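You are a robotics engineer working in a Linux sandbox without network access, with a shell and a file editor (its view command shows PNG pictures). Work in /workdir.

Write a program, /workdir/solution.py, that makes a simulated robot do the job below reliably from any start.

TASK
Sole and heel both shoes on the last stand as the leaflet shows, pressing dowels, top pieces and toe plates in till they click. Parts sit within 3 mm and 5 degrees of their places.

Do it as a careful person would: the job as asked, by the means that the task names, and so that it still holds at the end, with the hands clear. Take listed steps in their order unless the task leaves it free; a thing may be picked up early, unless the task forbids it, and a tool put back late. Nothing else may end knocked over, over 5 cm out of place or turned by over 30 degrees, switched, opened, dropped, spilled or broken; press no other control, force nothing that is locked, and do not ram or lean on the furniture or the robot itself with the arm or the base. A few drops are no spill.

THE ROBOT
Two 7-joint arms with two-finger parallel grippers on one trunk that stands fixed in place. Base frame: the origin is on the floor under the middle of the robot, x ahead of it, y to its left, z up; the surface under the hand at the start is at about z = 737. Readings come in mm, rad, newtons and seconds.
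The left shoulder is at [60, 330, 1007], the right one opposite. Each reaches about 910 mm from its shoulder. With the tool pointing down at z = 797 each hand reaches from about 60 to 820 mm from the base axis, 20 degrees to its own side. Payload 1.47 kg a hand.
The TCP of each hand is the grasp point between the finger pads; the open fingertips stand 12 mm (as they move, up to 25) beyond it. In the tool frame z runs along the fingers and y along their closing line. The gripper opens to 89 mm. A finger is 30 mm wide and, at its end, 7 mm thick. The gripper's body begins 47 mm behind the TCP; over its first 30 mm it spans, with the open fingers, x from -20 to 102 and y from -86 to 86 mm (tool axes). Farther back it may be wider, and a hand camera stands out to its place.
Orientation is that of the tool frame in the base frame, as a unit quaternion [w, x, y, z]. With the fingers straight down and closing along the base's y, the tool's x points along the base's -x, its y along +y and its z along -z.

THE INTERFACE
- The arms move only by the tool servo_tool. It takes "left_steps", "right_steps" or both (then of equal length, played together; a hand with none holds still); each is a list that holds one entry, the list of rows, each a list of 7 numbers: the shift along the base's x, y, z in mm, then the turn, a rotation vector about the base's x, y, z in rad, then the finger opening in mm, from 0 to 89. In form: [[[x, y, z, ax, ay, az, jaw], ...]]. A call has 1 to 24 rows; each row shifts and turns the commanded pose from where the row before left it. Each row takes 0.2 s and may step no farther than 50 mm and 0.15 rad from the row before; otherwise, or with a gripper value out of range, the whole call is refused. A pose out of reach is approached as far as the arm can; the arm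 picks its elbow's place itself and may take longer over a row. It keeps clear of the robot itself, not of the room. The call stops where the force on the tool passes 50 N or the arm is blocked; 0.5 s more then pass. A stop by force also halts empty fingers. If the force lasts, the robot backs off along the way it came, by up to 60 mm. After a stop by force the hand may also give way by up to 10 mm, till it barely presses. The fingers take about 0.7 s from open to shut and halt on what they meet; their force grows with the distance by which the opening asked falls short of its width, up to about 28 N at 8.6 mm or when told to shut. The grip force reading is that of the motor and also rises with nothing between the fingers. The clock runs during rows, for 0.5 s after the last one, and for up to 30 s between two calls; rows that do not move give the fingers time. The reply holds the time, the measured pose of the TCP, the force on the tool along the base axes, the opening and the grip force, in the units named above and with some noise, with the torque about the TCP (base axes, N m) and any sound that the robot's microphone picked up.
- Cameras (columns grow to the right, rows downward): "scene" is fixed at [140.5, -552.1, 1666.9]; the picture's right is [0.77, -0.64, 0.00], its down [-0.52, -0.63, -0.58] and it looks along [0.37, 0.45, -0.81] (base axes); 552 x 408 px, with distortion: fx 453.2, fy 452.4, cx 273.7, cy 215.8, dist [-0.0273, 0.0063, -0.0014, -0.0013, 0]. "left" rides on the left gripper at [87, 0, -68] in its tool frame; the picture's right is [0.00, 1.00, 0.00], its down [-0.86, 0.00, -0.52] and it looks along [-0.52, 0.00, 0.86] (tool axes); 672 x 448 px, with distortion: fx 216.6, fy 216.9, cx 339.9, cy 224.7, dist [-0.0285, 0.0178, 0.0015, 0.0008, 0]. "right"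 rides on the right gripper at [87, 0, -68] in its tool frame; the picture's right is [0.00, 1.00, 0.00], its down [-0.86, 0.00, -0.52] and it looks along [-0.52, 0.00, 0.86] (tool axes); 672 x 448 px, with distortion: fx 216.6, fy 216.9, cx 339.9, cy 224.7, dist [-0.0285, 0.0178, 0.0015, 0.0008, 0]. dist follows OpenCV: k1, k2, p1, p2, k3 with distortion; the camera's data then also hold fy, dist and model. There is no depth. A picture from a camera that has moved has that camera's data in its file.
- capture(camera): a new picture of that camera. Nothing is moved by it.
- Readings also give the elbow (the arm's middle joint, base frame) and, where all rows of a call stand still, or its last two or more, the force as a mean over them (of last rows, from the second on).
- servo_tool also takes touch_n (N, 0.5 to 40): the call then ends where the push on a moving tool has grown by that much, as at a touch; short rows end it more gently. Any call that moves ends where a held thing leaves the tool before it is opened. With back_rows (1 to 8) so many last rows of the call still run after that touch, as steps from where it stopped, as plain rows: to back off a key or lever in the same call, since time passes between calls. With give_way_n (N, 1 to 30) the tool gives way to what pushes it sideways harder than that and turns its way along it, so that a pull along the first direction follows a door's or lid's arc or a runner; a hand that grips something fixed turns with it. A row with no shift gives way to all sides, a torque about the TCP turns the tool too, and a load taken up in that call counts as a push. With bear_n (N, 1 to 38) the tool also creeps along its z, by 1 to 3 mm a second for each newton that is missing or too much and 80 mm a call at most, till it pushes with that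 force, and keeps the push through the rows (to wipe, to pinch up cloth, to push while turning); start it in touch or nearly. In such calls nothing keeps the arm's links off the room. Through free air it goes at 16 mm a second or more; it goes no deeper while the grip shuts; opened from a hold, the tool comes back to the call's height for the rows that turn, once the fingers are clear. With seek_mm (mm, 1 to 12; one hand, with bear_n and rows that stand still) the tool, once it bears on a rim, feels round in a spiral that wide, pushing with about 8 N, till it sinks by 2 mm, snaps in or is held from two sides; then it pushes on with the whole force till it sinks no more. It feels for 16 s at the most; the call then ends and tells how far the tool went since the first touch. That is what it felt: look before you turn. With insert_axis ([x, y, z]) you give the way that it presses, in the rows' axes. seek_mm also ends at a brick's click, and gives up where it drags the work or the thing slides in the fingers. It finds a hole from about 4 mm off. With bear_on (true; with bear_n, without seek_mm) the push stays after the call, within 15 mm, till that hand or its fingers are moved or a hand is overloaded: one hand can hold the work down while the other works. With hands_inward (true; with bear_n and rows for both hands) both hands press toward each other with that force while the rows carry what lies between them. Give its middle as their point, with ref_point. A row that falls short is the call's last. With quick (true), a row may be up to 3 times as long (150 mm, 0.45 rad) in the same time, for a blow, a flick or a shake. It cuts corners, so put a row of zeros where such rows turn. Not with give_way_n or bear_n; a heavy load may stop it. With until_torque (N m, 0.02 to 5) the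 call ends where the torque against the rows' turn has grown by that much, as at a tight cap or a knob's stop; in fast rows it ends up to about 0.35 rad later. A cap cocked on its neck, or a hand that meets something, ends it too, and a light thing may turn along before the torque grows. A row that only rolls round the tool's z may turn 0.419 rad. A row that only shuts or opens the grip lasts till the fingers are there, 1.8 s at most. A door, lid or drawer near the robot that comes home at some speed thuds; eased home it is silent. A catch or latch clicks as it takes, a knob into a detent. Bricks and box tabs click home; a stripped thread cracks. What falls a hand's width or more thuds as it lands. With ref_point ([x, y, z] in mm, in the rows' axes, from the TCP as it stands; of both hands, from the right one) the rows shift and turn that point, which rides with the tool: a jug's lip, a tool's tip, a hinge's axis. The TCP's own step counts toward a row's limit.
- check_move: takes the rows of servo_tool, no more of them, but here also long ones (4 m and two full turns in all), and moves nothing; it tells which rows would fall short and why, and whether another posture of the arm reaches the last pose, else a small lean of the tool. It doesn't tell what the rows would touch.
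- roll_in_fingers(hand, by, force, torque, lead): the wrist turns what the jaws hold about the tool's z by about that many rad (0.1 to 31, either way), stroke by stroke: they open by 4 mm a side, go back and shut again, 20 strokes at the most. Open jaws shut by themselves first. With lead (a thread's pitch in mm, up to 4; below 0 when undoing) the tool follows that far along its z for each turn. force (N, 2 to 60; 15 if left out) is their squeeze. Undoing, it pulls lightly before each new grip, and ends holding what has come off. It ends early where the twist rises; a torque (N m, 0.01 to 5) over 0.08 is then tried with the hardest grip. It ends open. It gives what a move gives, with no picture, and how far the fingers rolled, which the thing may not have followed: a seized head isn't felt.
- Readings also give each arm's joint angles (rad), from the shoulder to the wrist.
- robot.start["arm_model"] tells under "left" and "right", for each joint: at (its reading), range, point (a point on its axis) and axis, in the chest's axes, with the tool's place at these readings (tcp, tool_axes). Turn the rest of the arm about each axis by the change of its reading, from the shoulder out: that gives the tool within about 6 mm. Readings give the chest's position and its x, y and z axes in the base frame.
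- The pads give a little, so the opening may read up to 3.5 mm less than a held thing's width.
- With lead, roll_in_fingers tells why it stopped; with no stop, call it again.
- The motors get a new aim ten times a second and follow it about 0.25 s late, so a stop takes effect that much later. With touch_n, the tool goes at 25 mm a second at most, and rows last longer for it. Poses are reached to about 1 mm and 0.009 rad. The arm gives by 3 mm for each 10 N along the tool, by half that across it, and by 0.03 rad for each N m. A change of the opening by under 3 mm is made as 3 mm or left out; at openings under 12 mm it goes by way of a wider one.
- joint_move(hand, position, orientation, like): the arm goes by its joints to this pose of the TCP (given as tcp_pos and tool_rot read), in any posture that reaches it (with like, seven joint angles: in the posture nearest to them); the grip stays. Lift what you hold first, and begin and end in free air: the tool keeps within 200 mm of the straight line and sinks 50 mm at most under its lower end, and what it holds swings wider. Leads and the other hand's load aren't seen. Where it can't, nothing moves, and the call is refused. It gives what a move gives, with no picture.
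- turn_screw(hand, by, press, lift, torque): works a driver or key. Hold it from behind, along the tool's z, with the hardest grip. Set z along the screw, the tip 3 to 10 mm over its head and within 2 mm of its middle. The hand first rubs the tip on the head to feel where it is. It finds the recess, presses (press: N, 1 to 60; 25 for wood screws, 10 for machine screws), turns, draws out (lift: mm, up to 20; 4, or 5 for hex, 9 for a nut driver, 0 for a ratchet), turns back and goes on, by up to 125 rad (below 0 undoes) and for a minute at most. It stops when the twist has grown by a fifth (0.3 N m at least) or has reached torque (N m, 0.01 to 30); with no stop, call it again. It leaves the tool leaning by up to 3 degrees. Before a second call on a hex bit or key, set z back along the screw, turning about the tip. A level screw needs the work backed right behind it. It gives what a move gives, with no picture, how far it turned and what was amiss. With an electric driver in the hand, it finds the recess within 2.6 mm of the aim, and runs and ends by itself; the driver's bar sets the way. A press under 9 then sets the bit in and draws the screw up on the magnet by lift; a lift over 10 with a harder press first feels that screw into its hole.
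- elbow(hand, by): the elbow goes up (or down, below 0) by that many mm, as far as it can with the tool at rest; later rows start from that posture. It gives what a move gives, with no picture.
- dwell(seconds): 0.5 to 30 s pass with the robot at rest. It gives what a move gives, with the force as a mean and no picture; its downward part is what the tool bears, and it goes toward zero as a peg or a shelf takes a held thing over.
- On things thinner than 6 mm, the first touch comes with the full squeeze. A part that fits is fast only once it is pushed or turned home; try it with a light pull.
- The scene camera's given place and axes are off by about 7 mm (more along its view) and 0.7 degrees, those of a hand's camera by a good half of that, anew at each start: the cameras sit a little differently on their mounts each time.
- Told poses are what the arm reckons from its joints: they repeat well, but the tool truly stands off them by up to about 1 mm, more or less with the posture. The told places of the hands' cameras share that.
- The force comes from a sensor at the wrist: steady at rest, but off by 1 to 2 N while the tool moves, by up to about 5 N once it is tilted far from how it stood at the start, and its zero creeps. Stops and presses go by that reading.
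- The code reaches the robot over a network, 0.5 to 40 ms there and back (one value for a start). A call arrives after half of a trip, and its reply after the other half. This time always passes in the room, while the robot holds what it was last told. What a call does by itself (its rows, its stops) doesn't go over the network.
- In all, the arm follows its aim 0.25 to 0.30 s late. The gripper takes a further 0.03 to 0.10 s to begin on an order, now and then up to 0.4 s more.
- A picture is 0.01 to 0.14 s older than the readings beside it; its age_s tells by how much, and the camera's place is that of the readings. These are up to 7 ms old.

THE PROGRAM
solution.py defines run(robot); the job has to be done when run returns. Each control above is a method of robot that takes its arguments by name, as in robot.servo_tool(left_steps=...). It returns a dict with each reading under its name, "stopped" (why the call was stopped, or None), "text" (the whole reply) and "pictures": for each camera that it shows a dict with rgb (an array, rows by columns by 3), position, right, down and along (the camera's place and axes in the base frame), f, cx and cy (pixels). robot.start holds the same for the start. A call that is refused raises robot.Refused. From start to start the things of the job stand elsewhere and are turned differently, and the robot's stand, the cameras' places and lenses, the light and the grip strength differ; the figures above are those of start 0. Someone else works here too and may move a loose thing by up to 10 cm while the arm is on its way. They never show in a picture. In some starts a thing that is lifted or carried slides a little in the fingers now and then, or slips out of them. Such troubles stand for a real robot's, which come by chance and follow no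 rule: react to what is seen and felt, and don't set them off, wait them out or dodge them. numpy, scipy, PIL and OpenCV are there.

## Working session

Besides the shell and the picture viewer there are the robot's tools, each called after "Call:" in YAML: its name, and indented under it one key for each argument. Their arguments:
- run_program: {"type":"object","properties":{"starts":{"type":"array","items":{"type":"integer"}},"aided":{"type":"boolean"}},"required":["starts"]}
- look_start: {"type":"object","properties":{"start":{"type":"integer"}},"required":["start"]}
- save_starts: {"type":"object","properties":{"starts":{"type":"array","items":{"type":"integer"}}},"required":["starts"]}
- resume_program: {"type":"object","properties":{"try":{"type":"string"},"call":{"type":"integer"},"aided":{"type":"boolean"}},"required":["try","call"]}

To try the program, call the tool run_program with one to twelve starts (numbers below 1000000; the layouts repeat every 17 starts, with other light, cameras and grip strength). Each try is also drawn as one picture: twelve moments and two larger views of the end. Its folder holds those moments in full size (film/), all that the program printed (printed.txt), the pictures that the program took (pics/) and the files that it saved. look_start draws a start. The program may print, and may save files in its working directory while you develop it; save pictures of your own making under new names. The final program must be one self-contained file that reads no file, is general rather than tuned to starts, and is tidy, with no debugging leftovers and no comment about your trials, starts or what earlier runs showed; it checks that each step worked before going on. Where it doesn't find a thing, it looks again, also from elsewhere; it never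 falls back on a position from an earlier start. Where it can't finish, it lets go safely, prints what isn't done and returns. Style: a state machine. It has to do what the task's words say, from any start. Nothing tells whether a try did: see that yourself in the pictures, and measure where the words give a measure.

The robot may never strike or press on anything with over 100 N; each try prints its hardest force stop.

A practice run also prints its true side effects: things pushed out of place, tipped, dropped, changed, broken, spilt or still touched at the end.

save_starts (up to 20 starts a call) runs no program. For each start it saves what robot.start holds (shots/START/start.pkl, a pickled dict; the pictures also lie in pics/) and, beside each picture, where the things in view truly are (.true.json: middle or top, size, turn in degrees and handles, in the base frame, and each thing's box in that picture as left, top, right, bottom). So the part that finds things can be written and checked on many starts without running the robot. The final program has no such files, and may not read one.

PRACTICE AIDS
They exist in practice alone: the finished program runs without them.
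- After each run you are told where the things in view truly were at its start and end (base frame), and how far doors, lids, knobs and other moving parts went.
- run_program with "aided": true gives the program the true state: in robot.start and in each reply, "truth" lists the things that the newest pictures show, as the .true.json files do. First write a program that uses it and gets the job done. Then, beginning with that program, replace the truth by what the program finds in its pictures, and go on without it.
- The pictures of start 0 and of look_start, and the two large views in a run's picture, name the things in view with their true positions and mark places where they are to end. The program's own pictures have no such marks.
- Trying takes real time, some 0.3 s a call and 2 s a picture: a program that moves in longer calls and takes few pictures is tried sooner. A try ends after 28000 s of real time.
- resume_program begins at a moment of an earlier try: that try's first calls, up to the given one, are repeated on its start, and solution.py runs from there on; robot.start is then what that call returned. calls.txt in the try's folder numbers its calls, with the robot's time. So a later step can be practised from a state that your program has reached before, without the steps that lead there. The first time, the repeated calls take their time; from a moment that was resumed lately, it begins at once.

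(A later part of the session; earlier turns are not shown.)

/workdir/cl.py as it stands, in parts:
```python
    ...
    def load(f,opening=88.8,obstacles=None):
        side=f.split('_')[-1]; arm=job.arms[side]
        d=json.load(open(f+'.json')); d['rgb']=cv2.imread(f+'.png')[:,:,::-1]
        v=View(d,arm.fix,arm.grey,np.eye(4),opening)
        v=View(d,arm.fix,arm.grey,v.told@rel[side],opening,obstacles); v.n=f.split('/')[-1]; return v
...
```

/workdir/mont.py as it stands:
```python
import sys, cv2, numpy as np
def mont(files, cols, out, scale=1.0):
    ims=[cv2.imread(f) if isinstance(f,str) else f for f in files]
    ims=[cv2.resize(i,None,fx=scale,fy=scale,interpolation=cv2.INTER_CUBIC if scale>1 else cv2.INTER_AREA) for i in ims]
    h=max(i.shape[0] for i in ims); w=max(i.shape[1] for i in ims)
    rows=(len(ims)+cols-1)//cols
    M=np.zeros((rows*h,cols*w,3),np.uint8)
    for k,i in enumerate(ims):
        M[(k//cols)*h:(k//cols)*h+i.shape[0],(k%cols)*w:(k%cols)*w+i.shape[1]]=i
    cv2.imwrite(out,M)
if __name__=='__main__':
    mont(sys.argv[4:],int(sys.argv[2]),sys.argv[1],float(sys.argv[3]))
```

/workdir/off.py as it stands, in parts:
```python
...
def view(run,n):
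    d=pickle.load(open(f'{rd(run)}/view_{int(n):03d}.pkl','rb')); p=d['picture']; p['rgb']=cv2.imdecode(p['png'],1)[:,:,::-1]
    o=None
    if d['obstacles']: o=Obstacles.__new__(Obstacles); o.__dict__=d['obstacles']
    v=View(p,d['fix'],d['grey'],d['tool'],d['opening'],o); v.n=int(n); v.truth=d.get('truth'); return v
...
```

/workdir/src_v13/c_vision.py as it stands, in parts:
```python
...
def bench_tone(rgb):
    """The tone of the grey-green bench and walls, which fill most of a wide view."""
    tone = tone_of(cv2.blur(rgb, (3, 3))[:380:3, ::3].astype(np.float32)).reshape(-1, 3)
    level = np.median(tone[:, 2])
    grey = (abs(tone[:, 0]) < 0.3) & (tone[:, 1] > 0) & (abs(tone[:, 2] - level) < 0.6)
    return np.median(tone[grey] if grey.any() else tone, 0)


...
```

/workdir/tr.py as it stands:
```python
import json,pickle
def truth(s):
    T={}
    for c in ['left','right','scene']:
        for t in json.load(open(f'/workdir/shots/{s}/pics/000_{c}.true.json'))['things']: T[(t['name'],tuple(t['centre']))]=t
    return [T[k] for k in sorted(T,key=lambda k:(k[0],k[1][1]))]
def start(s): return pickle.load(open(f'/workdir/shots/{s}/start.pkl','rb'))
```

View /workdir/runs/066_start101/film.png

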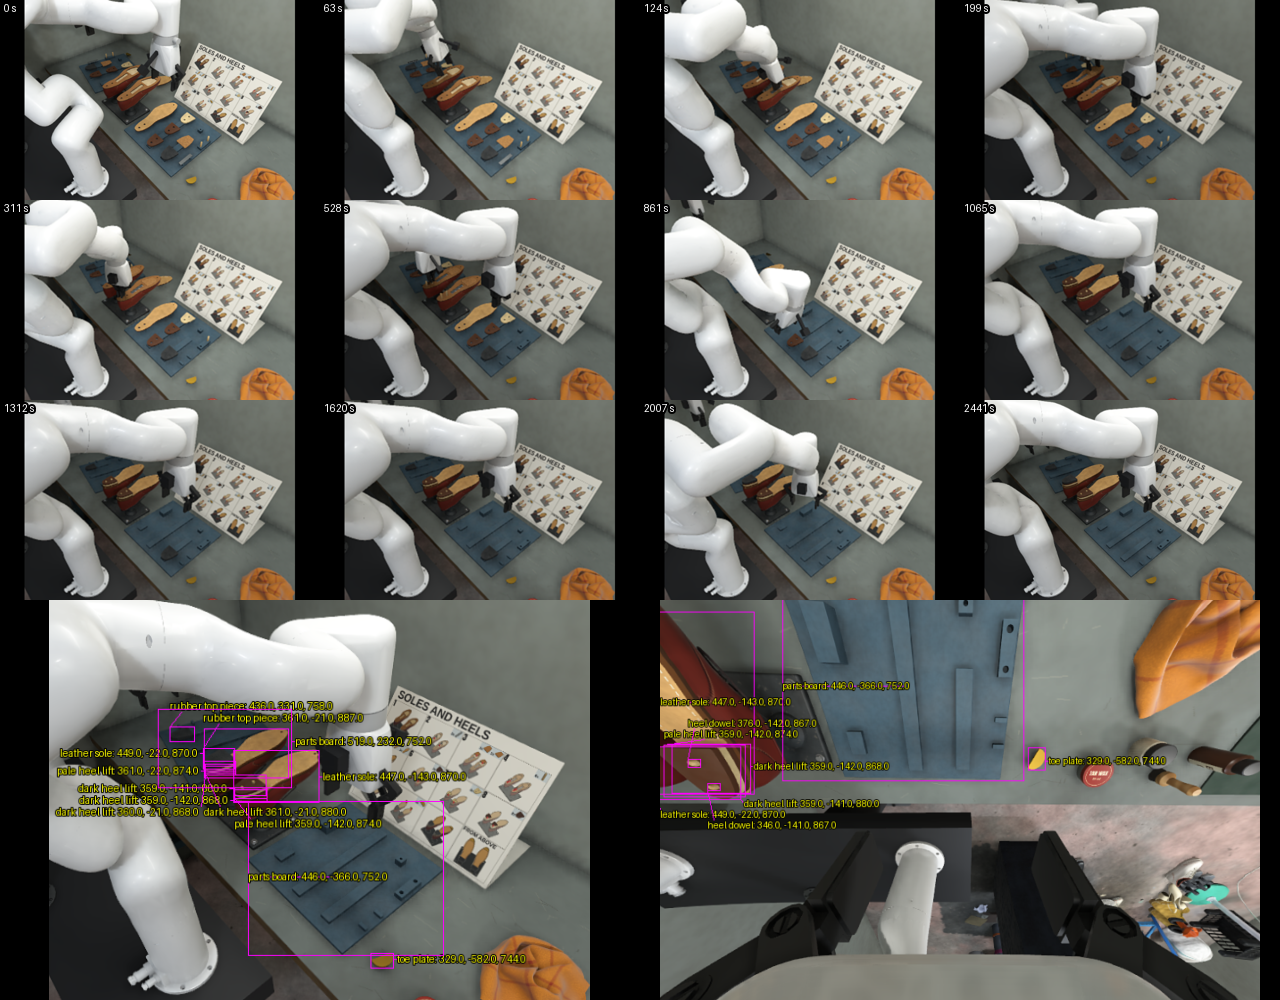

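```bash
cd /workdir && ./lg.py 066_start101 '== plan \[17\]' '== search' 190 | head -20; python3 off.py 2 1.3 066_start101:7- 066_start101:13- 066_start101:199- 066_start101:199; cat src/c_vision.py
```

```text
== plan [17] top piece right call 1242 real 2076
== approach [17] top piece right call 1242 real 2076
plan left cost 92 w64.0 (False 0 0 0) pick [436.13 330.8 775.54] yaw -101.4 tilt 180.0 put [359.49 -141.41 908.86] yaw -90.7 tilt 180.0
>>> HOLD l 92 64 (0 0 0 0)
#1243 t2317 l 13 [-188.55 73.1 -115.84] j77 -> [391.2 385.3 830.1] F [1.1 -0.1 -0.1] o 76.8 g 0.1 E-6/32/270
fit top piece v[199] q0.70 s1.00 [422.64 333.46 761.17] yaw -11.3 tilt 0.1 d [0.25 -0.09 -0.11] [-0.08 -0.13 0.12]
#1245 t2319 l 7 [45.1 -54.54 -34.67] j77 -> [436.5 331.0 795.5] F [1.0 -0.2 -0.2] o 76.8 g 0.0 E1/4/303
fit top piece v[199 200] q0.54 s1.00 [422.33 333.54 761.45] yaw -11.4 tilt 0.1 d [-0.33 0.07 0.23] [0.13 0.21 -0.06]
fit top piece v[199 200] q0.53 s1.00 [422.32 333.56 761.42] yaw -11.4 tilt 0.0 d [-0.01 0.02 -0.] [0. 0. -0.02]
>>> Setback: the top piece is not where it was
== recover [17] top piece right call 1246 real 2083
== find [17] top piece right call 1246 real 2083
# ---------------------------------------------------------------- seeing

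Sighting = namedtuple("Sighting", "pose quality seen")
COMPASS = circle(0, 0, 1, 16)
CHANCE = np.random.default_rng(0)


def tone_of(rgb):
    log = np.log(np.maximum(rgb, 0) + 6.0)
    red, green, blue = log[..., 0], log[..., 1], log[..., 2]
    return np.stack([red - blue, 2 * green - red - blue, (red + green + blue) / 3], -1)


def bench_tone(rgb):
    """The tone of the grey-green bench and walls, which fill most of a wide view."""
    tone = tone_of(cv2.blur(rgb, (3, 3))[:380:3, ::3].astype(np.float32)).reshape(-1, 3)
    level = np.median(tone[:, 2])
    grey = (abs(tone[:, 0]) < 0.3) & (tone[:, 1] > 0) & (abs(tone[:, 2] - level) < 0.6)
    return np.median(tone[grey] if grey.any() else tone, 0)


def likeness(tone, colour):
    off = (tone - np.float32(colour.middle)) / np.float32(colour.spread)
    like = 1 / (1 + (off * off).sum(-1) ** 2)
    return np.max([like] + [likeness(tone, sheen) for sheen in colour.sheens], 0)


def sample(image, uv, method=cv2.INTER_LINEAR):
    uv = np.clip(uv, -50, 2000).astype(np.float32)
    if uv.ndim == 2:
        return cv2.remap(image, uv[None], None, method)[0]
    return cv2.remap(image, uv, None, method)


def tip_reach(opening):
    """How far the fingertips stand beyond the TCP; the fingers swing on 55 mm links."""
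    return np.sqrt(55.0 ** 2 - (opening / 2 - 8.94) ** 2) - 29.7


def finger_blocks(opening):
    """Point sets, in the tool's axes, whose hulls cover the gripper in its own camera."""
    half, tip = opening / 2, tip_reach(opening)
    blocks = [grid((-38, 38), (-55, 55), (-78, -90))]
    for side in (-1, 1):
        pad = np.r_[grid((-15, 15), (half, half + 7.5), (tip,)),
                    grid((-15, 15), (half, half + 11), (tip - 18, tip - 40))]
        links = np.r_[grid((-17, 17), (half + 2, half + 16), (tip - 39,)),
                      grid((-17, 17), (half + 40,), (tip - 58,)),
                      grid((-17, 17), (10, 60), (-80,))]
        blocks += [pad * [1, side, 1], links * [1, side, 1]]
    return blocks


class View:
    """A picture from a hand camera; fix is the camera's true pose in its told one."""

    def __init__(self, picture, fix, grey, tool, opening, obstacles=None):
        self.rgb = np.ascontiguousarray(picture["rgb"], np.float32)
        self.tone = tone_of(cv2.GaussianBlur(self.rgb, (0, 0), 0.7)) - grey
        axes = np.column_stack([picture[k] for k in ("right", "down", "along")])
        self.told = pose_of(Rotation.from_matrix(axes).as_matrix(), picture["position"])
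        self.pose = self.told @ fix
        self.focal = np.array([picture["f"], picture.get("fy", picture["f"])])
        self.middle = np.array([picture["cx"], picture["cy"]])
        self.lens = np.array(picture.get("dist", np.zeros(5)), float)
        self.tool, self.obstacles = tool, obstacles
        self.clear = np.ones(self.rgb.shape[:2], np.float32)
        self.hide([apply(tool, block) for block in finger_blocks(opening)])

    def project(self, points):
        local = (points - self.pose[:3, 3]) @ self.pose[:3, :3]
        depth = np.maximum(local[..., 2], 1.0)
        x, y = local[..., 0] / depth, local[..., 1] / depth
        r = np.minimum(x * x + y * y, 5.0)
        k1, k2, p1, p2, k3 = self.lens
        gain = 1 + r * (k1 + r * (k2 + r * k3)) + 2 * np.clip(p1 * y + p2 * x, -0.02, 0.02)
        return np.stack([x * gain + p2 * r, y * gain + p1 * r], -1) * self.focal + self.middle

    def rays(self, uv):
        plain = (uv - self.middle) / self.focal
        plain = cv2.undistortPoints(plain.reshape(-1, 1, 2), np.eye(3), self.lens).reshape(plain.shape)
        return unit(plain @ self.pose[:3, :2].T + self.pose[:3, 2])

    def shows(self, points):
        """Which of the points are in the picture and hidden by nothing."""
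        shown = sample(self.clear, self.project(points)) > 0.9
        return shown & (self.obstacles.free_share(self.pose[:3, 3], points) == 1) if self.obstacles else shown

    def scale(self, point):
        """Pixels to the mm at a point."""
        return self.focal[0] / max((point - self.pose[:3, 3]) @ self.pose[:3, 2], 40.0)

    def hide(self, blocks):
        """Mark as unseen whatever lies behind the hulls of these point sets."""
        for points in blocks:
            points = points[(points - self.pose[:3, 3]) @ self.pose[:3, 2] > 8]
            if len(points) > 2:
                hull = cv2.convexHull(self.project(points).round().astype(np.int32))
                cv2.fillConvexPoly(self.clear, hull, 0)
                cv2.polylines(self.clear, [hull], True, 0, 2)


def find_edges(view, shape, pose, reach):
    """Look along the contour's normals, reach pixels each way, for the edge of the shape.

    Gives the contour's points, where they were found, their normals, their weights (nought where
    no edge shows) and which of them are in sight.  Where a wall shows, the edge may be its foot.
    """
    points, normal, wall = shape.contour(view, pose)
    at = view.project(apply(pose, points))
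    steps = np.arange(-reach - 2, reach + wall.max() + 2.01, 0.5)
    lines = at[:, None] + steps[:, None] * normal[:, None]
    aside = normal[:, None, ::-1] * [0.8, -0.8]
    rgb = sum(sample(view.rgb, lines + k * aside, cv2.INTER_CUBIC) for k in (-1, 0, 1)) / 3
    inner = view.project(apply(pose, shape.inner))
    tones = sample(view.tone, inner)
    own = (likeness(tones, shape.colour) > 0.3) & (sample(view.clear, inner) > 0.9)
    colour = shape.colour
    if isinstance(shape, Sheet) and own.sum() > 8:
        colour = Colour(np.median(tones[own], 0), np.array(colour.spread) * [1, 1, 0.8])
    like = likeness(sample(view.tone, lines), colour)
    slope = norm(rgb[:, 4:] - rgb[:, :-4])
    before, peak, after = slope[:, 1:-3], slope[:, 2:-2], slope[:, 3:-1]
    score = like[:, :-8] * (1 - shape.colour.rarity * like[:, 8:]) * peak / (peak + 20)
    score *= (peak >= before) & (peak >= after) & (peak > 7)
    steps = steps[4:-4]
    off = np.minimum(abs(steps), abs(steps - wall[:, None])) / reach
    score *= off <= 1
    best = np.arange(len(at)), np.argmax(score * np.exp(-0.7 * off ** 2), 1)
    bend = np.maximum(2 * peak[best] - before[best] - after[best], 1e-3)
    offset = steps[best[1]] + np.clip(0.25 * (after[best] - before[best]) / bend, -0.3, 0.3)
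    found = at + offset[:, None] * normal
    in_sight = view.shows(apply(pose, points)) & (sample(view.clear, at + 2 * normal) > 0.9)
    weight = np.clip((score[best] - 0.04) / 0.12, 0, 1) * (sample(view.clear, found) > 0.9)
    weight *= in_sight * np.where(wall > 0.5, 0.4, 1.0)
    down_wall = np.where(wall < 2, 0.5 * (wall > 0), offset > wall / 2)
    return points + np.outer(down_wall, shape.wall(view, pose)), found, normal, weight, in_sight


def edge_slopes(view, points, normal):
    """How fast points move along their normals in the picture as they move in space."""
    at = view.project(points)
    moved = view.project(points + 0.1 * np.eye(3)[:, None])
    return at, 10 * ((moved - at) * normal).sum(2).T


def fit(shape, views, guess, slack, reach=3.0, axes=np.eye(3)):
    """Fit a shape's pose to the edges in the views, starting up to reach mm off.

    slack tells how far the pose may be from the guess: three shifts and three turns, along the
    columns of axes.  The last view is taken as exact; the others may each be a little off.
    """
    size = 7 + 3 * (len(views) - 1)
    stiffness = 1 / np.r_[slack, 0.25, [0.4] * (size - 7)] ** 2
    state, pose, start = np.zeros(size), guess, shape.centre(guess)
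    for share in (1.0, 0.7, 0.45, 0.25, 0.0, 0.0):
        rows, misses, weights, widths, sights = [], [], [], [], []
        for i, view in enumerate(reversed(views)):
            own = slice(4 + 3 * i, 7 + 3 * i)
            placed = shifted(pose, state[own]) if i else pose
            pixels = np.clip(np.round(share * reach * view.scale(start)), 2, 24)
            points, found, normal, weight, in_sight = find_edges(view, shape, placed, pixels)
            points = apply(placed, points)
            at, slopes = edge_slopes(view, points, normal)
            row = np.zeros((len(points), size))
            row[:, :3] = slopes @ axes
            row[:, 3:6] = np.radians(np.cross(points - shape.centre(placed), slopes)) @ axes
            row[:, 6] = 1
            if i:
                row[:, own] = slopes
            rows.append(row)
            misses.append(((found - at) * normal).sum(1) - state[6])
            weights.append(weight)
            widths.append(np.full(len(points), 0.3 * pixels))
            sights.append(in_sight)
        rows, misses, weights, widths, sights = map(
            np.concatenate, (rows, misses, weights, widths, sights))
        step = np.zeros(size)
        for _ in range(4):
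            trust = weights / (1 + ((misses - rows @ step) / widths) ** 2) / np.maximum(widths, 0.8) ** 2
            step = np.linalg.solve(rows.T @ (rows * trust[:, None]) + np.diag(stiffness),
                                   rows.T @ (trust * misses) - stiffness * state)
        state += step
        pose = shifted(turned(pose, axes @ step[3:6], shape.centre(pose)), axes @ step[:3])
    if shape is DOWEL:                    # its spin doesn't show
        pose = shifted(turned(guess, swing(guess[:3, 2], pose[:3, 2]), start), shape.centre(pose) - start)
    hits = np.minimum(weights / 0.3, 1) / (1 + ((misses - rows @ step) / 0.9) ** 4)
    return Sighting(pose, hits.sum() / (sights.sum() + 3), sights.mean())


def surest(sightings):
    """The first of the sightings that is about as good as the best, if there are any."""
    sightings = list(sightings)
    return next((s for s in sightings if all(s.quality > other.quality - 0.015 for other in sightings)), None)


def fit_held(shape, view, tool, held, bite, squash):
    """A part's pose in the tool's axes: as it was gripped, or else sunk in the fingers, or else slid anyhow."""
    pose = tool @ np.diag([1, squash, 1, 1]) @ held
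    axes, level = tool[:3, :3], frame(yaw=yaw_of(tool @ frame(yaw=90)))[:3, :3]
    firm = fit(shape, [view], pose, [0.15, 0.05, 0.15, 0.2, 0.2, 0.6], 1.5, axes)
    sunk = surest(fit(shape, [view], shifted(pose, -depth * UP), [0.1, 0.15, 1.5, 1, 0.2, 0.6], 3, level)
                  for depth in (1, 3, 5))
    slid = surest(fit(shape, [view], shifted(pose, axes @ shift), [4, 0.3, 1.5, 1, 6, 3], 7, axes)
                  for shift in ((0, 0, 0), (0, 0, 3), (-5, 0, 2), (5, 0, 2)))
    if shape.centre(sunk.pose)[2] < shape.centre(pose)[2] - 0.75 * bite:
        sunk = slid
    best = max(sunk.quality, slid.quality)
    seen = firm if firm.quality > best - 0.12 else sunk if sunk.quality > best - 0.06 else slid
    return seen._replace(pose=inverse(tool) @ seen.pose @ inverse(pose) @ tool @ held)


def pin_shows(view, face):
    """Whether a toe plate's grey pin stands on the face that has this pose; None where one can't tell."""
    pin, brass = (sample(view.tone, view.project(apply(face, points)))[:, 0]
                  for points in (grid((-1.5, 0, 1.5), (-1.5, 0, 1.5), (2,)), grid((-4, 0, 4), (-10, 10), (0,))))
    return pin.min() < 0.65 * np.median(brass) if np.median(brass) > 0.7 else None


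def holes_show(view, face):
    """Whether a top piece's two dark holes lie in the face that has this pose."""
    middles = np.concatenate([grid(x + np.arange(-3, 4), np.arange(-3, 4), (0,)) for x in DOWEL_HOLES])
    rings = (middles[:, None] + radius * COMPASS @ np.eye(2, 3) for radius in (2, 7))
    inside, outside = (sample(view.tone, view.project(apply(face, ring)))[..., 2] for ring in rings)
    return (np.percentile(outside, 25, 1) - inside.mean(1)).reshape(2, -1).max(1).min() > 0.18


def way_up(shape, views, pose):
    """The pose, or the same turned over, by the marks that a part has on its underside."""
    face = pose if apply(inverse(pose), views[-1].pose[:3, 3])[2] > 0 else pose @ shape.overturn
    facing = [view for view in views if angle_between(apply(inverse(face), view.pose[:3, 3]), UP) < 60]
    if shape is TOP_PIECE and facing:
        return face @ shape.overturn if any(holes_show(view, face) for view in facing) else face
    pins = [pin_shows(view, face) for view in facing if shape is TOE_PLATE and tilt_of(face) < 75]
    return face if False in pins else face @ shape.overturn if True in pins else pose


def fit_resting(shape, views, guess, reach):
    """Fit a loose part; it is taken to rest on something level unless the views say otherwise."""
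    seen = fit(shape, views, guess, [6, 6, 6, 6, 6, 8], reach)
    tilt, hinge = tilt_of(seen.pose), unit(np.cross(UP, seen.pose[:3, 2]))
    rest = abs(min(shape.rests, key=lambda pitch: tilt_of(seen.pose @ frame(pitch=-pitch))))
    doubt = 0.02 if isinstance(shape, Sheet) else 0.2 if abs(rest - tilt) < 14 else 0.1
    if abs(rest - tilt) < 30:
        resting = fit(shape, views, turned(seen.pose, (rest - tilt) * hinge, shape.centre(seen.pose)),
                      [6, 6, 6, 0.15, 8 if rest % 180 else 0.15, 8], 2,
                      np.column_stack([hinge, np.cross(UP, hinge), UP]))
        if resting.quality > seen.quality - doubt:
            seen = resting
    return seen._replace(pose=way_up(shape, views, seen.pose))


def leaflet_guess(views, level):
    """The pose in which the leaflet, leaning back on the bench, best covers what is white."""
    spots = grid(np.arange(300, 1200, 20), np.arange(-700, 701, 20), (level + 5,))
    rim, normal = along_loop(LEAFLET.loops[0], 45, 0)
    fields = [cv2.blur((likeness(view.tone, LEAFLET.colour) - 0.3) * view.clear, (7, 7)) for view in views]
    choices = []
    for yaw in range(-70, 71, 5):
        pose, score = frame(yaw=yaw, pitch=LEAFLET_LEAN), 0
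        for (view, field), way in itertools.product(zip(views, fields), (-1, 1)):
            points = apply(pose, np.c_[rim + way * 18 * normal, np.zeros(len(rim))])
            score = score - way * sample(field, view.project(spots[:, None] + points)).sum(1)
        choices.append((score.max(), shifted(pose, spots[score.argmax()])))
    return max(choices, key=lambda choice: choice[0])[1]


def sheet_guesses(shape, view, plane, radius, yaws, count):
    """The best places for a sheet's upper face in a plane, within radius of its origin."""
    cell = max(1.0, shape.radius / 40, radius / 130)
    half = int(shape.radius / cell) + 5
    span = int(radius / cell) + half
    y, x = np.mgrid[-span:span + 1, -span:span + 1] * cell
    uv = view.project(apply(plane, np.dstack([x, y, 0 * x])))
    field = sample((likeness(view.tone, shape.colour) - 0.5) * view.clear, uv)
    scores = []
    for yaw in yaws:
        spin = turn_matrix([0, 0, yaw])[:2, :2]
        mask = np.zeros((2 * half + 1,) * 2, np.uint8)
        for loops, value in ((shape.loops, 1), (shape.holes, 0)):
            for loop in loops:
                corners = ((loop - shape.middle[:2]) @ spin.T / cell + half) * 16
                cv2.fillPoly(mask, [corners.round().astype(np.int32)], value, shift=4)
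        ring = cv2.dilate(mask, np.ones((7, 7), np.uint8)) - mask
        band = mask - cv2.erode(mask, None, iterations=int(20 / cell))
        template = np.float32(band / band.sum() - ring / ring.sum())
        scores.append(cv2.matchTemplate(field, template, cv2.TM_CCORR))
    which, score = np.argmax(scores, 0), np.max(scores, 0)
    guesses = []
    while len(guesses) < count and score.max() > 0.12:
        row, column = np.unravel_index(np.argmax(score), score.shape)
        x, y = (np.array([column, row]) - span + half) * cell
        middle = frame(*-shape.middle - shape.thick / 2 * UP)
        guesses.append(plane @ frame(x, y, 0, yaws[which[row, column]]) @ middle)
        cv2.circle(score, (int(column), int(row)), int((10 + shape.radius / 8) / cell), 0, -1)
    return guesses


def patches(shape, view):
    """Where the lines of sight through the patches of the shape's colour and size meet the bench."""
    mask = np.uint8((likeness(view.tone, shape.colour._replace(sheens=())) > 0.4) & (view.clear > 0))
    _, _, stats, middles = cv2.connectedComponentsWithStats(mask)
    eye, points = view.pose[:3, 3], []
    for area, middle in zip(stats[1:, cv2.CC_STAT_AREA], middles[1:]):
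        if area >= 10:
            way = 800 * view.rays(middle)
            share = view.obstacles.free_share(eye, (eye + way)[None])[0]
            if 0.05 < share < 1 and 35 < area / view.scale(eye + share * way) ** 2 < 1500:
                points.append(eye + share * way)
    return points


def solid_spots(shape, views):
    """Where a solid may be: where its patches meet in the two views, or just over the bench."""
    eyes = np.array([view.pose[:3, 3] for view in views])
    points = [patches(shape, view) for view in views]
    spots = []
    for pair in itertools.product(*points):
        rays = unit(np.array(pair) - eyes)
        lengths = np.linalg.lstsq(rays.T * [1, -1], eyes[1] - eyes[0], rcond=None)[0]
        ends = eyes + lengths[:, None] * rays
        if norm(ends[0] - ends[1]) < 6 and 0 < (ends - pair)[:, 2].max() < 50:
            spots.append(ends.mean(0))
    for eye, hits in zip(eyes, points):
        for point, height in itertools.product(hits, (6, 14)):
            spot = point + (eye - point) * height / max(eye[2] - point[2], 50)
            if all(norm(spot - other) > 4 for other in spots):
                spots.append(spot)
    return spots


def cover(shape, views, pose):
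    """How well a solid at this pose covers a patch of its colour, and no more."""
    score = 0.0
    for view in views:
        points, normal, _ = shape.contour(view, pose)
        at = view.project(apply(pose, points))
        inside, outside = likeness(sample(view.tone, np.stack([at - 1.5 * normal, at + 2 * normal])),
                                   shape.colour)
        shown = view.shows(apply(pose, points))
        score += ((inside - outside) * shown).sum() / (shown.sum() + 3)
    return score / len(views)


def solid_guesses(shape, views, spot):
    """The likeliest poses of a solid round a spot, one for each way in which it can rest."""
    choices = [[frame(*spot - sunk * UP) for sunk in (0, 5, 10)] if shape is DOWEL and not pitch else
               [frame(*spot, yaw, pitch) @ frame(*-shape.middle) for yaw in range(0, 360, 15)]
               for pitch in shape.rests if pitch < 180]
    best = [max(poses, key=lambda pose: cover(shape, views, pose)) for poses in choices]
    return [pose for pose in best if cover(shape, views, pose) > 0.15]


class Traces:
    """The edges in a view that have a shape's colour on one side and that no known thing explains."""

    def __init__(self, shape, view, known, obstacles):
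        self.view = view = copy.deepcopy(view)
        eye, size = view.pose[:3, 3], view.clear.shape
        for part in known:
            walls = apply(part.pose, part.shape.walls())
            view.hide(walls[obstacles.free_share(eye, walls[:, 0] + UP) == 1])
        self.clear = cv2.erode(view.clear, None, borderValue=0)
        ways = 800 * view.rays(np.mgrid[1.5:size[1]:4, 1.5:size[0]:4].T)
        shares = [obstacles.free_share(eye, eye + row) for row in ways]
        self.depth = 800 * cv2.resize(np.array(shares), size[::-1], interpolation=cv2.INTER_NEAREST)
        y, x = np.mgrid[-5:6, -5:6]
        like, steps, insides = np.sqrt(likeness(view.tone, shape.colour)), [], []
        for cos, sin in COMPASS:
            across, along = x * cos + y * sin, y * cos - x * sin
            kernel = across * np.exp(-across ** 2 / 1.6 - along ** 2 / 14)
            steps.append(norm(cv2.filter2D(view.rgb, -1, 2 * kernel / abs(kernel).sum())))
            insides.append(np.roll(like, (round(2 * sin), round(2 * cos)), (0, 1)))
        steps = np.maximum(steps - np.roll(steps, 4, 0) - 2, 0)
        self.edges = insides * steps / (steps + 8) * self.clear
        self.fields = {width: np.array([cv2.GaussianBlur(cv2.dilate(edges, np.ones((width, width))), (0, 0), width / 3)
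                                        for edges in self.edges]) for width in (3, 5)}

    def draw(self, count):
        """Some of the edges, by chance: points near where their lines of sight end, and outward ways."""
        weights = self.edges.max(0).ravel().astype(float) ** 4 + 1e-12
        row, column = np.unravel_index(CHANCE.choice(weights.size, count, p=weights / weights.sum()), self.clear.shape)
        ways = self.view.rays(np.c_[column, row])
        outward = self.view.rays(np.c_[column, row] + COMPASS[self.edges[:, row, column].argmax(0)]) - ways
        far = self.depth[row, column] - CHANCE.normal(6, 10, count)
        return self.view.pose[:3, 3] + far[:, None] * ways, unit(outward)

    def support(self, points, normal, width=3):
        """How well the edges bear out contours, given by their points and their normals in the picture."""
        column, row = self.view.project(points).round().clip(0, np.subtract(self.clear.shape[::-1], 1)).astype(int).T
        way = np.round(np.arctan2(*normal.T[::-1]) * 8 / np.pi).astype(int)
        shown = self.clear[row, column] * (norm(points - self.view.pose[:3, 3]).T < self.depth[row, column] + 14)
        return (self.fields[width][way, row, column] * shown).mean(0) / (0.75 * shown.mean(0) + 0.25)


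def traced_guesses(shape, traces, near, radius):
    """The likeliest poses of a part in any attitude: chance guesses, bettered by chance steps."""

    def scores(turns, middles, width):
        points, inner = (loop @ turns.swapaxes(1, 2) + middles[:, None] for loop in (rim, rim - normals))
        total = 0
        for trace in traces:
            at = trace.view.project(points)
            normal = (np.roll(at, 1, 1) - np.roll(at, -1, 1))[..., ::-1] * [1, -1]
            normal *= np.sign(((at - trace.view.project(inner)) * normal).sum(2, keepdims=True))
            facing = abs(((turns @ shape.section[:3, 2]) * unit(middles - trace.view.pose[:3, 3])).sum(1))
            total = total + trace.support(points, normal, width) * np.minimum(facing + 0.4, 1)
        return total

    rim, normals = shape.skeleton()
    points, outward = (np.concatenate(drawn) for drawn in zip(*(trace.draw(40000) for trace in traces)))
    remoteness = norm((points - near)[:, :2]).clip(radius) + CHANCE.random(len(points))
    chosen = CHANCE.permutation(np.argsort(remoteness)[:20000])
    count = len(chosen)
    pitches = CHANCE.choice(np.intersect1d(shape.rests, (0, 180)), count)
    rests = Rotation.from_euler("yz", np.c_[pitches, CHANCE.uniform(0, 360, count)], degrees=True)
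    leans = Rotation.from_rotvec(CHANCE.normal(0, (1, 1, 0), (count, 3))
                                 * CHANCE.choice((0, 0, 0.2, 0.5, 1.2), (count, 1)))
    turns = (leans * rests).as_matrix() @ shape.section[:3, :3].T
    fitting = (outward[chosen, None] @ turns)[:, 0] @ normals.T + CHANCE.uniform(0, 0.05, (count, len(rim)))
    middles = points[chosen] - (turns @ rim[fitting.argmax(1), :, None])[..., 0]
    score = scores(turns, middles, 5)
    for kept, stride, width in [(300, 4, 5), (200, 3, 5), (100, 2, 5),
                                (60, 2, 3), (60, 1.5, 3), (60, 1, 3), (60, 0.6, 3)]:
        best = np.argsort(-score)[:kept].repeat(4200 // kept)
        steps = CHANCE.normal(0, stride, (4200, 7)) * np.tile(np.linspace(0, 1, 4200 // kept), kept)[:, None]
        turns = Rotation.from_rotvec(steps[:, :3] * [2.5, 2.5, 1] / shape.radius).as_matrix() @ turns[best]
        middles = middles[best] + steps[:, 3:6] + 2 * steps[:, 6:] * unit(middles[best] - traces[0].view.pose[:3, 3])
        score = scores(turns, middles, width)
        best = score.reshape(kept, -1).argmax(1) + np.arange(0, 4200, 4200 // kept)
        turns, middles, score = turns[best], middles[best], score[best]
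    guesses = []
    for i in np.argsort(-score):
        guess = pose_of(turns[i], middles[i]) @ frame(*-shape.middle)
        if all(shape.apart(guess, other) > 12 for other in guesses):
            guesses.append(guess)
    return guesses[:5]


def calibrate(edges, fix, stand, touch):
    """The camera's fix and the stand's pose that agree best with all the views of the stand.

    edges are the views, each with the stand's edges as found in it; touch is the heel seat's
    height as felt, or None.
    """

    def unpack(x):
        return fix @ pose_of(turn_matrix(x[3:6]), x[:3]), stand @ frame(*x[6:10])

    def misses(x):
        new_fix, new_stand = unpack(x)
        parts = []
        for (view, (points, found, normal, weight, _)), error in zip(edges, x[10:].reshape(-1, 6)):
            view.pose = view.told @ new_fix @ pose_of(turn_matrix(error[3:]), error[:3])
            parts.append(((view.project(apply(new_stand, points)) - found) * normal).sum(1) * weight)
        beliefs = np.r_[new_fix[:3, 3] / 7, turn_vector(new_fix) / 0.5,
                        (x[10:].reshape(-1, 6) / [0.3, 0.3, 0.3, 0.1, 0.1, 0.1]).ravel(),
                        0.0 if touch is None else (new_stand[2, 3] - touch) / 0.15]
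        return np.concatenate(parts), beliefs

    x = np.zeros(10 + 6 * len(edges))
    for _ in range(5):
        seen, beliefs = misses(x)
        now = np.r_[seen, beliefs]
        slopes = np.stack([np.concatenate(misses(x + 0.01 * e)) - now for e in np.eye(len(x))], 1) * 100
        width = max(0.5, 2 * np.median(abs(seen[seen != 0])))
        trust = np.r_[2 / (1 + (seen / width) ** 2), np.ones(len(beliefs))]
        x -= np.linalg.solve(slopes.T @ (slopes * trust[:, None]), slopes.T @ (trust * now))
    return unpack(x)
```

View /workdir/v/a.png

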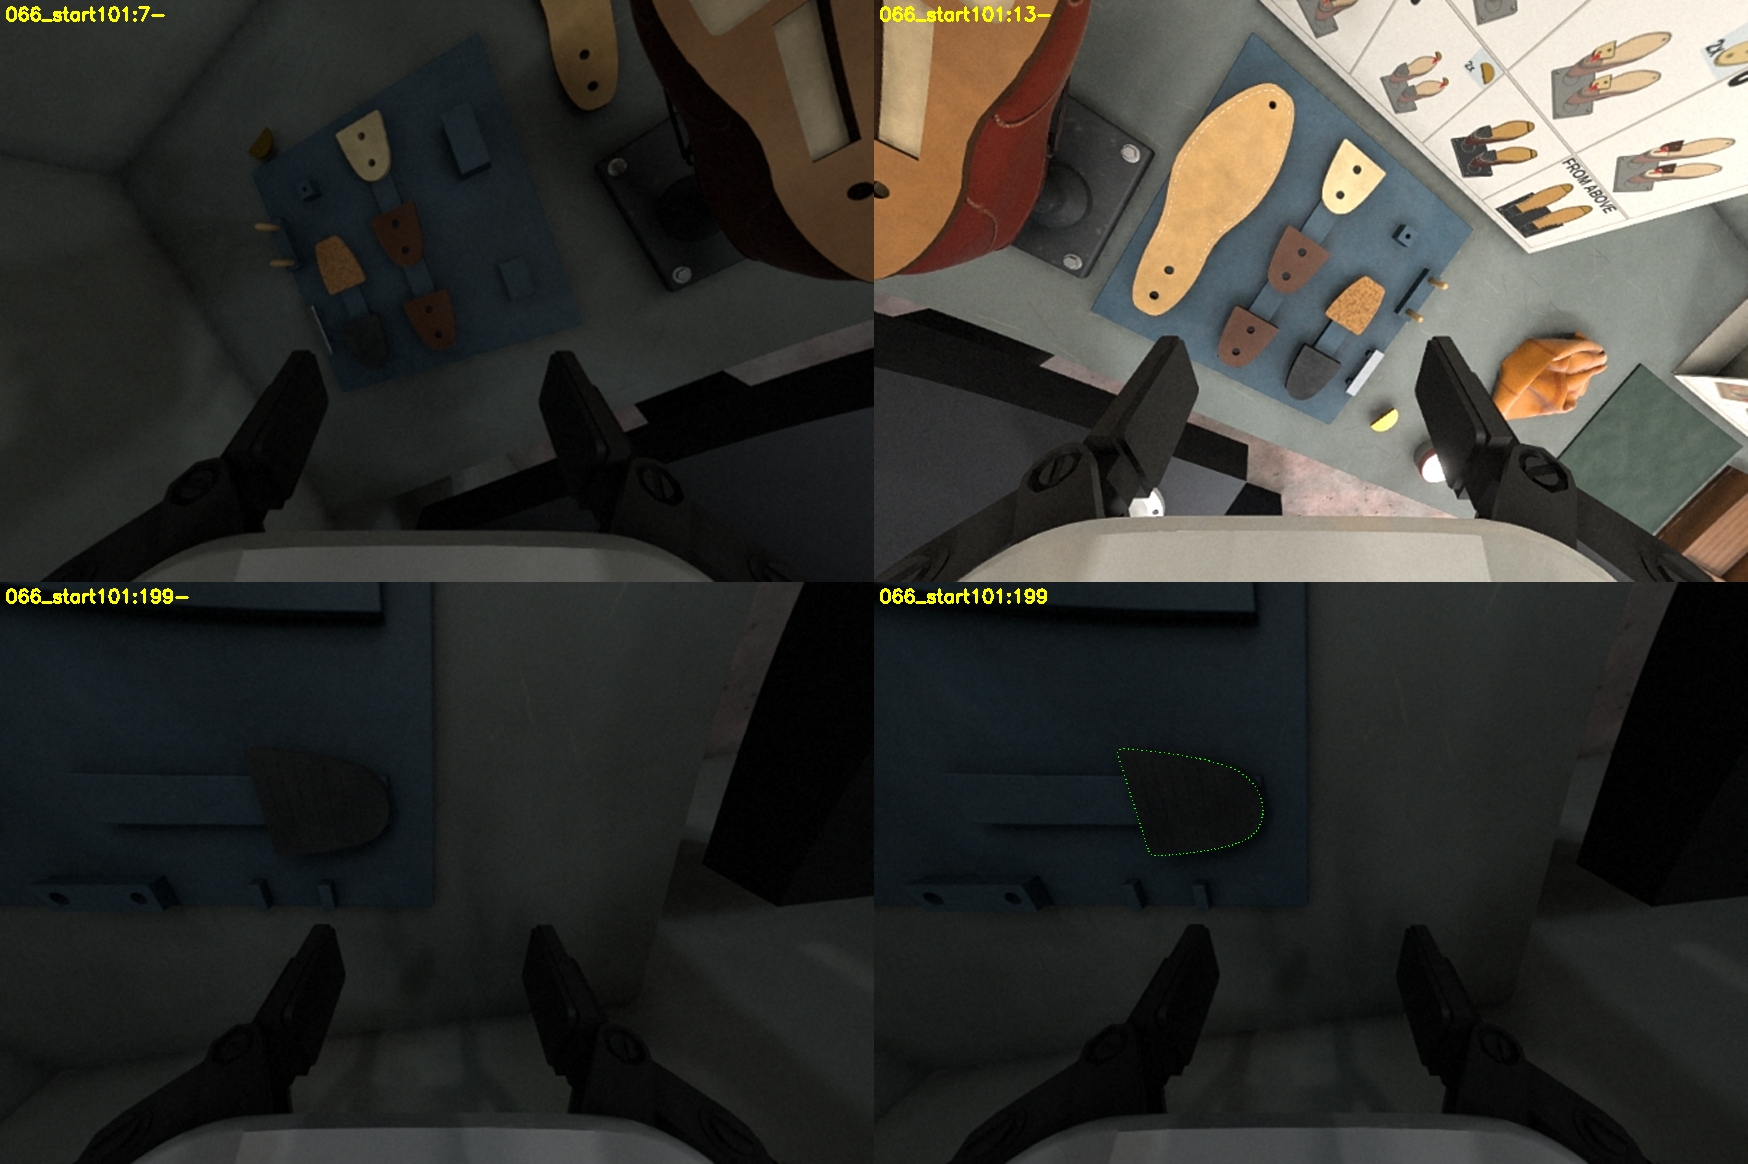

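```bash
cd /workdir && cat > t93.py <<'EOF'
from off import *
rows=[]
for d in sorted(glob.glob('runs/0[456][0-9]_start*')):
    if not os.path.exists(d+'/view_013.pkl') if (os:=__import__('os')) else 0: continue
    r=[]
    try:
      for n in (7,13):
        v=view(d[5:],n); g=v.rgb[:330]
        noise=np.median(abs(g-cv2.blur(g,(3,3))))*1.48*1.06
        r+= [np.median(g), np.exp(pickle.load(open(d+f'/view_{n:03d}.pkl','rb'))['grey'][2])-6, noise]
    except Exception as e: continue
    rows.append((d[5:],*r))
seen={}
for r in rows: seen[r[0].split('start')[1]]=r
R=sorted(seen.values(),key=lambda r:r[1])
for r in R[:14]+R[-3:]: say(r[0],np.round(r[1:],1))
A=np.array([r[1:] for r in R]); say(len(A)); say(np.percentile(A,[0,10,50,90,100],axis=0).round(1))
EOF
python3 t93.py; sed -n 95,200p src/e_bench.py
```

```text
066_start101 [ 34.   39.6   1.  113.  107.    2.1]
066_start102 [ 48.   48.2   0.9 117.  118.6   1. ]
053_start65 [ 57.   72.6   0.9 101.   81.6   1.9]
066_start100 [ 62.   71.    2.3 114.   91.3   1.9]
051_start58 [ 64.   76.6   0.7 123.  103.3   1.2]
051_start55 [ 67.   71.6   1.2 108.  102.9   0.9]
051_start51 [ 68.   71.2   0.7 102.   95.2   1. ]
051_start53 [69.  84.   1.2 94.  78.6  1.2]
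053_start66 [ 69.   76.9   0.7 103.  102.9   1. ]
056_start76 [ 69.   86.9   0.7 109.   85.6   2.3]
066_start99 [ 69.   79.6   1.2 107.   94.6   2.4]
045_start5 [ 70.   87.3   1.6 100.   82.9   1.2]
043_start50 [ 71.   80.9   0.7 133.  109.6   0.9]
063_start88 [ 71.   70.1   0.7 115.   86.6   2.4]
040_start33 [114.   95.3   0.7  83.   95.3   0.7]
063_start78 [114.  118.2   1.7 124.  106.5   2.3]
052_start62 [117.  115.    1.9  97.  115.    1.7]
83
[[ 34.   39.6   0.7  72.   74.3   0.7]
 [ 69.   75.    0.7  97.2  82.1   0.9]
 [ 81.   87.3   1.2 110.   96.8   1.7]
 [ 98.  104.2   1.9 128.6 116.2   2.4]
 [117.  129.5   2.3 148.  136.5   2.6]]
        """Sightings of the things of a shape that stand out by their colour round a point."""
        if isinstance(shape, Solid):
            fixtures = self.fixtures()
            for spot in solid_spots(shape, views):
                for guess in solid_guesses(shape, views, spot) if norm((spot - near)[:2]) < radius else []:
                    seen = fit_resting(shape, views, guess, 3)
                    if (fixtures.distance(apply(seen.pose, shape.core)).min() > -3
                            and apply(seen.pose, shape.cloud)[:, 2].min() > self.level - 5):
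                        yield seen._replace(quality=seen.quality + 0.4 * (cover(shape, views, seen.pose) - 0.5))
            return
        plane = frame(*near[:2], near[2] + shape.thick / 2)
        for view in views:
            for guess in sheet_guesses(shape, view, plane, radius, np.arange(0, 360, 10), 3):
                guess = fit(shape, [view], guess, [15, 15, 12, 4, 4, 15], shape.radius / 8 + 2)
                if guess.quality > 0.35:
                    yield fit_resting(shape, views, fit(shape, views, guess.pose, [15] * 6, 5).pose, 3)

    def by_traces(self, shape, views, near, radius):
        """Sightings of a strayed part, which may lie anyhow and on anything; doubtful ones become leads."""
        obstacles = self.obstacles()
        traces = [Traces(shape, view, self.landmarks(), obstacles) for view in views]
        traced = [fit_resting(shape, views, guess, 3) for guess in traced_guesses(shape, traces, near, radius)]
        for seen in sorted([*self.by_colour(shape, views, near, radius), *traced], key=lambda s: s.quality):
            contours = [shape.contour(view, seen.pose) for view in views]
            support = [trace.support(apply(seen.pose, points), normal)
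                       for trace, (points, normal, _) in zip(traces, contours)]
            quality = 0.35 * seen.quality + 0.65 * np.array(support) + 0.03 * ((tilt_of(seen.pose) + 1) % 90 < 2)
            gap, point = obstacles.distance(apply(seen.pose, shape.cloud)).min(), shape.centre(seen.pose)
            rests = gap < 22 and obstacles.distance(apply(seen.pose, shape.core)).min() > -8
            expected = norm(point - near) < 8 or norm(point - near) < 22 and point[2] > self.stand[2, 3]
            plain = seen.seen > 0.55 and seen.quality > (0.8 if expected else 0.92) and shape not in SOLES.values()
            if rests and (plain or quality.mean() > (0.6 if expected else 0.72)):
                yield seen._replace(quality=quality.mean())
            elif quality.max() > (0.6 if rests else 0.68):
                self.leads.insert(0, Lead(shape, point, 160))

    def locate(self, shape, views, near, radius, strayed):
        """The things of a shape that a pair of views shows round a point, the surest first."""
        if strayed and shape is not TOE_PLATE:
            sightings = self.by_traces(shape, views, near, radius)
        else:
            sightings = (s for s in self.by_colour(shape, views, near, radius) if s.quality > 0.78 and s.seen > 0.4)
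        found = []
        for sighting in sorted(sightings, key=lambda s: -s.quality):
            part = Part(shape, sighting.pose)
            part.q = sighting.quality, sighting.seen  # DEBUG
            if all(norm(part.centre - other.centre) > 20 for other in found):
                found.append(part)
        return found

    def note_parts(self, shapes, views, near, radius, strayed=False):
        """Add the parts that the views show, and leads to small ones that they only hint at."""

        def distinct(part, other):
            small = isinstance(part.shape, Solid) and isinstance(other.shape, Solid)
            unlike = part.shape is not other.shape or other in self.fitted and abs(tilt_of(part.pose) - 90) < 45
            return norm(part.centre - other.centre) > (4 if strayed and unlike else
                                                       20 if small else 5 if other in self.fitted else 14)

        for view in views if strayed and self.leaflet is not None else []:
            view.hide([apply(self.leaflet, LEAFLET.cloud)])
        for shape in sorted(shapes, key=lambda s: -s.radius):
            for view in views:
                view.obstacles = self.obstacles() if strayed or isinstance(shape, Solid) else self.fixtures()
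            for part in self.locate(shape, views, near, radius, strayed):
                if all(distinct(part, other) for other in self.loose + self.fitted):
                    self.loose.append(part)
            if shape is TOE_PLATE:
                self.leads += [Lead(shape, point, 180) for view in views
                               for point in patches(shape, view) if norm(point - near) < radius]

    def note_mat(self, side, views):
        """Find a mat by its outline; tells whether it has turned up in a new place."""
        for view in views:
            view.obstacles = None
        top = self.mats.get(side, self.beside(side)) @ frame(z=MAT.thick)
        guesses = [top] + sheet_guesses(MAT, views[-1], top, 170, np.arange(-30, 31, 3), 2)
        seen = surest(fit(MAT, views, guess, [15, 15, 0.3, 0.1, 0.1, 4], 15) for guess in guesses)
        still = fit(MAT, views, top, [1, 1, 0.3, 0.1, 0.1, 0.25], 1).quality if side in self.mats else 0
        if seen.seen < 0.25 or seen.quality < max(0.52, still + 0.2):
            return False
        self.mats[side] = frame(*seen.pose[:2, 3], self.level, yaw_of(seen.pose))
        return MAT.apart(seen.pose, top) > 10

    def note_leaflet(self, views):
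        seen = fit(LEAFLET, views, leaflet_guess(views, self.level), [20, 20, 2, 2, 2, 6], 20)
        if seen.quality > 0.7 and seen.seen > 0.25:
            self.leaflet = seen.pose

    def note_side(self, side, views):
        """Note afresh what lies on one side of the stand; the places that prove empty are leads."""
        point = self.beside(side)[:3, 3] + RAIL_HEIGHT * UP
        places = [part for part in self.loose if side in self.mats and norm(part.centre - self.mats[side][:3, 3]) < 280]
        self.loose = [part for part in self.loose if part not in places]
        self.note_leaflet(views)
        self.note_parts({shape for shape, _ in mat_places(side)} - {DOWEL}, views, point, 330)
        self.note_mat(side, views)
        self.note_parts([DOWEL, TOE_PLATE], views, point, 330)
        places += [Part(shape, self.mats[side] @ pose) for shape, pose in mat_places(side) if side in self.mats]
        self.leads += [Lead(place.shape, place.centre, 200) for place in places
                       if all(norm(part.centre - place.centre) > 9 for part in self.loose)]


def clearance(arm, tool, opening, obstacles, load=None):
    """The least gap between the obstacles and the hand with its load (points in the tool's axes)."""
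    middles, radii = arm.balls(tool, opening)
```

Call:
save_starts:
  starts: [5000,5001,5002,5003,5004,5005,5006,5007,5008,5009,5010,5011,5012,5013,5014,5015,5016,5017,5018,5019]

```text
shots/5000: start.pkl, pics/000_scene.true.json, pics/000_right.true.json, pics/000_left.true.json
shots/5001: start.pkl, pics/000_scene.true.json, pics/000_right.true.json, pics/000_left.true.json
shots/5002: start.pkl, pics/000_scene.true.json, pics/000_right.true.json, pics/000_left.true.json
shots/5003: start.pkl, pics/000_scene.true.json, pics/000_right.true.json, pics/000_left.true.json
shots/5004: start.pkl, pics/000_scene.true.json, pics/000_right.true.json, pics/000_left.true.json
shots/5005: start.pkl, pics/000_scene.true.json, pics/000_right.true.json, pics/000_left.true.json
shots/5006: start.pkl, pics/000_scene.true.json, pics/000_right.true.json, pics/000_left.true.json
shots/5007: start.pkl, pics/000_scene.true.json, pics/000_right.true.json, pics/000_left.true.json
shots/5008: start.pkl, pics/000_scene.true.json, pics/000_right.true.json, pics/000_left.true.json
shots/5009: start.pkl, pics/000_scene.true.json, pics/000_right.true.json, pics/000_left.true.json
shots/5010: start.pkl, pics/000_scene.true.json, pics/000_right.true.json, pics/000_left.true.json
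shots/5011: start.pkl, pics/000_scene.true.json, pics/000_right.true.json, pics/000_left.true.json
shots/5012: start.pkl, pics/000_scene.true.json, pics/000_right.true.json, pics/000_left.true.json
shots/5013: start.pkl, pics/000_scene.true.json, pics/000_right.true.json, pics/000_left.true.json
shots/5014: start.pkl, pics/000_scene.true.json, pics/000_right.true.json, pics/000_left.true.json
shots/5015: start.pkl, pics/000_scene.true.json, pics/000_right.true.json, pics/000_left.true.json
shots/5016: start.pkl, pics/000_scene.true.json, pics/000_right.true.json, pics/000_left.true.json
shots/5017: start.pkl, pics/000_scene.true.json, pics/000_right.true.json, pics/000_left.true.json
shots/5018: start.pkl, pics/000_scene.true.json, pics/000_right.true.json, pics/000_left.true.json
shots/5019: start.pkl, pics/000_scene.true.json, pics/000_right.true.json, pics/000_left.true.json
```

Call:
save_starts:
  starts: [700020,700021,700022,700023,700024,700025,700026,700027,700028,700029,700030,700031,700032,700033,700034,700035,700036,700037,700038,700039]

```text
shots/700020: start.pkl, pics/000_scene.true.json, pics/000_right.true.json, pics/000_left.true.json
shots/700021: start.pkl, pics/000_scene.true.json, pics/000_right.true.json, pics/000_left.true.json
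shots/700022: start.pkl, pics/000_scene.true.json, pics/000_right.true.json, pics/000_left.true.json
shots/700023: start.pkl, pics/000_scene.true.json, pics/000_right.true.json, pics/000_left.true.json
shots/700024: start.pkl, pics/000_scene.true.json, pics/000_right.true.json, pics/000_left.true.json
shots/700025: start.pkl, pics/000_scene.true.json, pics/000_right.true.json, pics/000_left.true.json
shots/700026: start.pkl, pics/000_scene.true.json, pics/000_right.true.json, pics/000_left.true.json
shots/700027: start.pkl, pics/000_scene.true.json, pics/000_right.true.json, pics/000_left.true.json
shots/700028: start.pkl, pics/000_scene.true.json, pics/000_right.true.json, pics/000_left.true.json
shots/700029: start.pkl, pics/000_scene.true.json, pics/000_right.true.json, pics/000_left.true.json
shots/700030: start.pkl, pics/000_scene.true.json, pics/000_right.true.json, pics/000_left.true.json
shots/700031: start.pkl, pics/000_scene.true.json, pics/000_right.true.json, pics/000_left.true.json
shots/700032: start.pkl, pics/000_scene.true.json, pics/000_right.true.json, pics/000_left.true.json
shots/700033: start.pkl, pics/000_scene.true.json, pics/000_right.true.json, pics/000_left.true.json
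shots/700034: start.pkl, pics/000_scene.true.json, pics/000_right.true.json, pics/000_left.true.json
shots/700035: start.pkl, pics/000_scene.true.json, pics/000_right.true.json, pics/000_left.true.json
shots/700036: start.pkl, pics/000_scene.true.json, pics/000_right.true.json, pics/000_left.true.json
shots/700037: start.pkl, pics/000_scene.true.json, pics/000_right.true.json, pics/000_left.true.json
shots/700038: start.pkl, pics/000_scene.true.json, pics/000_right.true.json, pics/000_left.true.json
shots/700039: start.pkl, pics/000_scene.true.json, pics/000_right.true.json, pics/000_left.true.json
```

```bash
cd /workdir && cat > t94.py <<'EOF'
from off import *
rows=[]
for f in sorted(glob.glob('shots/*/start.pkl'),key=lambda f:int(f.split('/')[1])):
    s=pickle.load(open(f,'rb')); n=int(f.split('/')[1])
    r=[n,n%17]
    for c in ('left','right'):
        g=s['pictures'][c]['rgb']; t=bench_tone(g); r+=[np.exp(t[2])-6,t[0]*100,t[1]*100,100*(g[:380].max(2)>252).mean()]
    rows.append(r)
A=np.array(rows)
for name,S in (('low',A[A[:,0]<1000]),('high',A[A[:,0]>=1000])):
    say(name,len(S)); say(np.percentile(S[:,2:],[0,10,50,90,100],axis=0).round(0))
S=A[A[:,0]>=1000]
say(S[np.argsort(np.minimum(S[:,2],S[:,6]))[:8]].round(0)); say(S[np.argsort(-np.maximum(S[:,2],S[:,6]))[:4]].round(0))
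EOF
python3 t94.py
```

```text
low 34
[[ 65. -20.   7.   0.  73. -13.   6.   0.]
 [ 73.  -4.   8.   0.  82.  -6.   8.   0.]
 [ 87.   3.  10.   0.  99.   0.  10.   0.]
 [ 99.   8.  13.   3. 113.   8.  13.   4.]
 [130.  17.  18.   4. 121.  12.  17.   7.]]
high 40
[[ 59. -20.   8.   0.  76. -10.   6.   0.]
 [ 74.  -7.   8.   0.  84.  -6.   8.   0.]
 [ 87.   2.  12.   0.  98.   1.  11.   0.]
 [ 97.   7.  15.   3. 113.   7.  14.   5.]
 [116.  12.  18.   7. 124.  15.  15.   6.]]
[[  5002.      4.     59.      4.     13.      0.     78.     11.     13.      0.]
 [700021.     12.     68.     -2.     10.      0.     85.      2.      8.      0.]
 [  5015.      0.     69.     -7.     14.      0.     94.      4.     10.      0.]
 [700023.     14.     71.     -7.     11.      0.     81.    -10.     10.      0.]
 [  5011.     13.     74.      6.     15.      0.    112.      7.     12.      5.]
 [700020.     11.     74.      0.     14.      0.     87.      1.     15.      0.]
 [  5014.     16.     74.     -4.      9.      0.     92.     -3.      9.      0.]
 [  5004.      6.     75.      5.     12.      0.    106.      2.     11.      0.]]
[[700030.      4.     95.      1.      8.      3.    124.     -1.     10.      5.]
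 [700038.     12.     99.      0.     11.      7.    123.     -1.     10.      6.]
 [700037.     11.    116.     -2.      8.      5.    121.     -2.      7.      2.]
 [  5006.      8.     78.     12.     15.      0.    118.      5.     14.      0.]]
```

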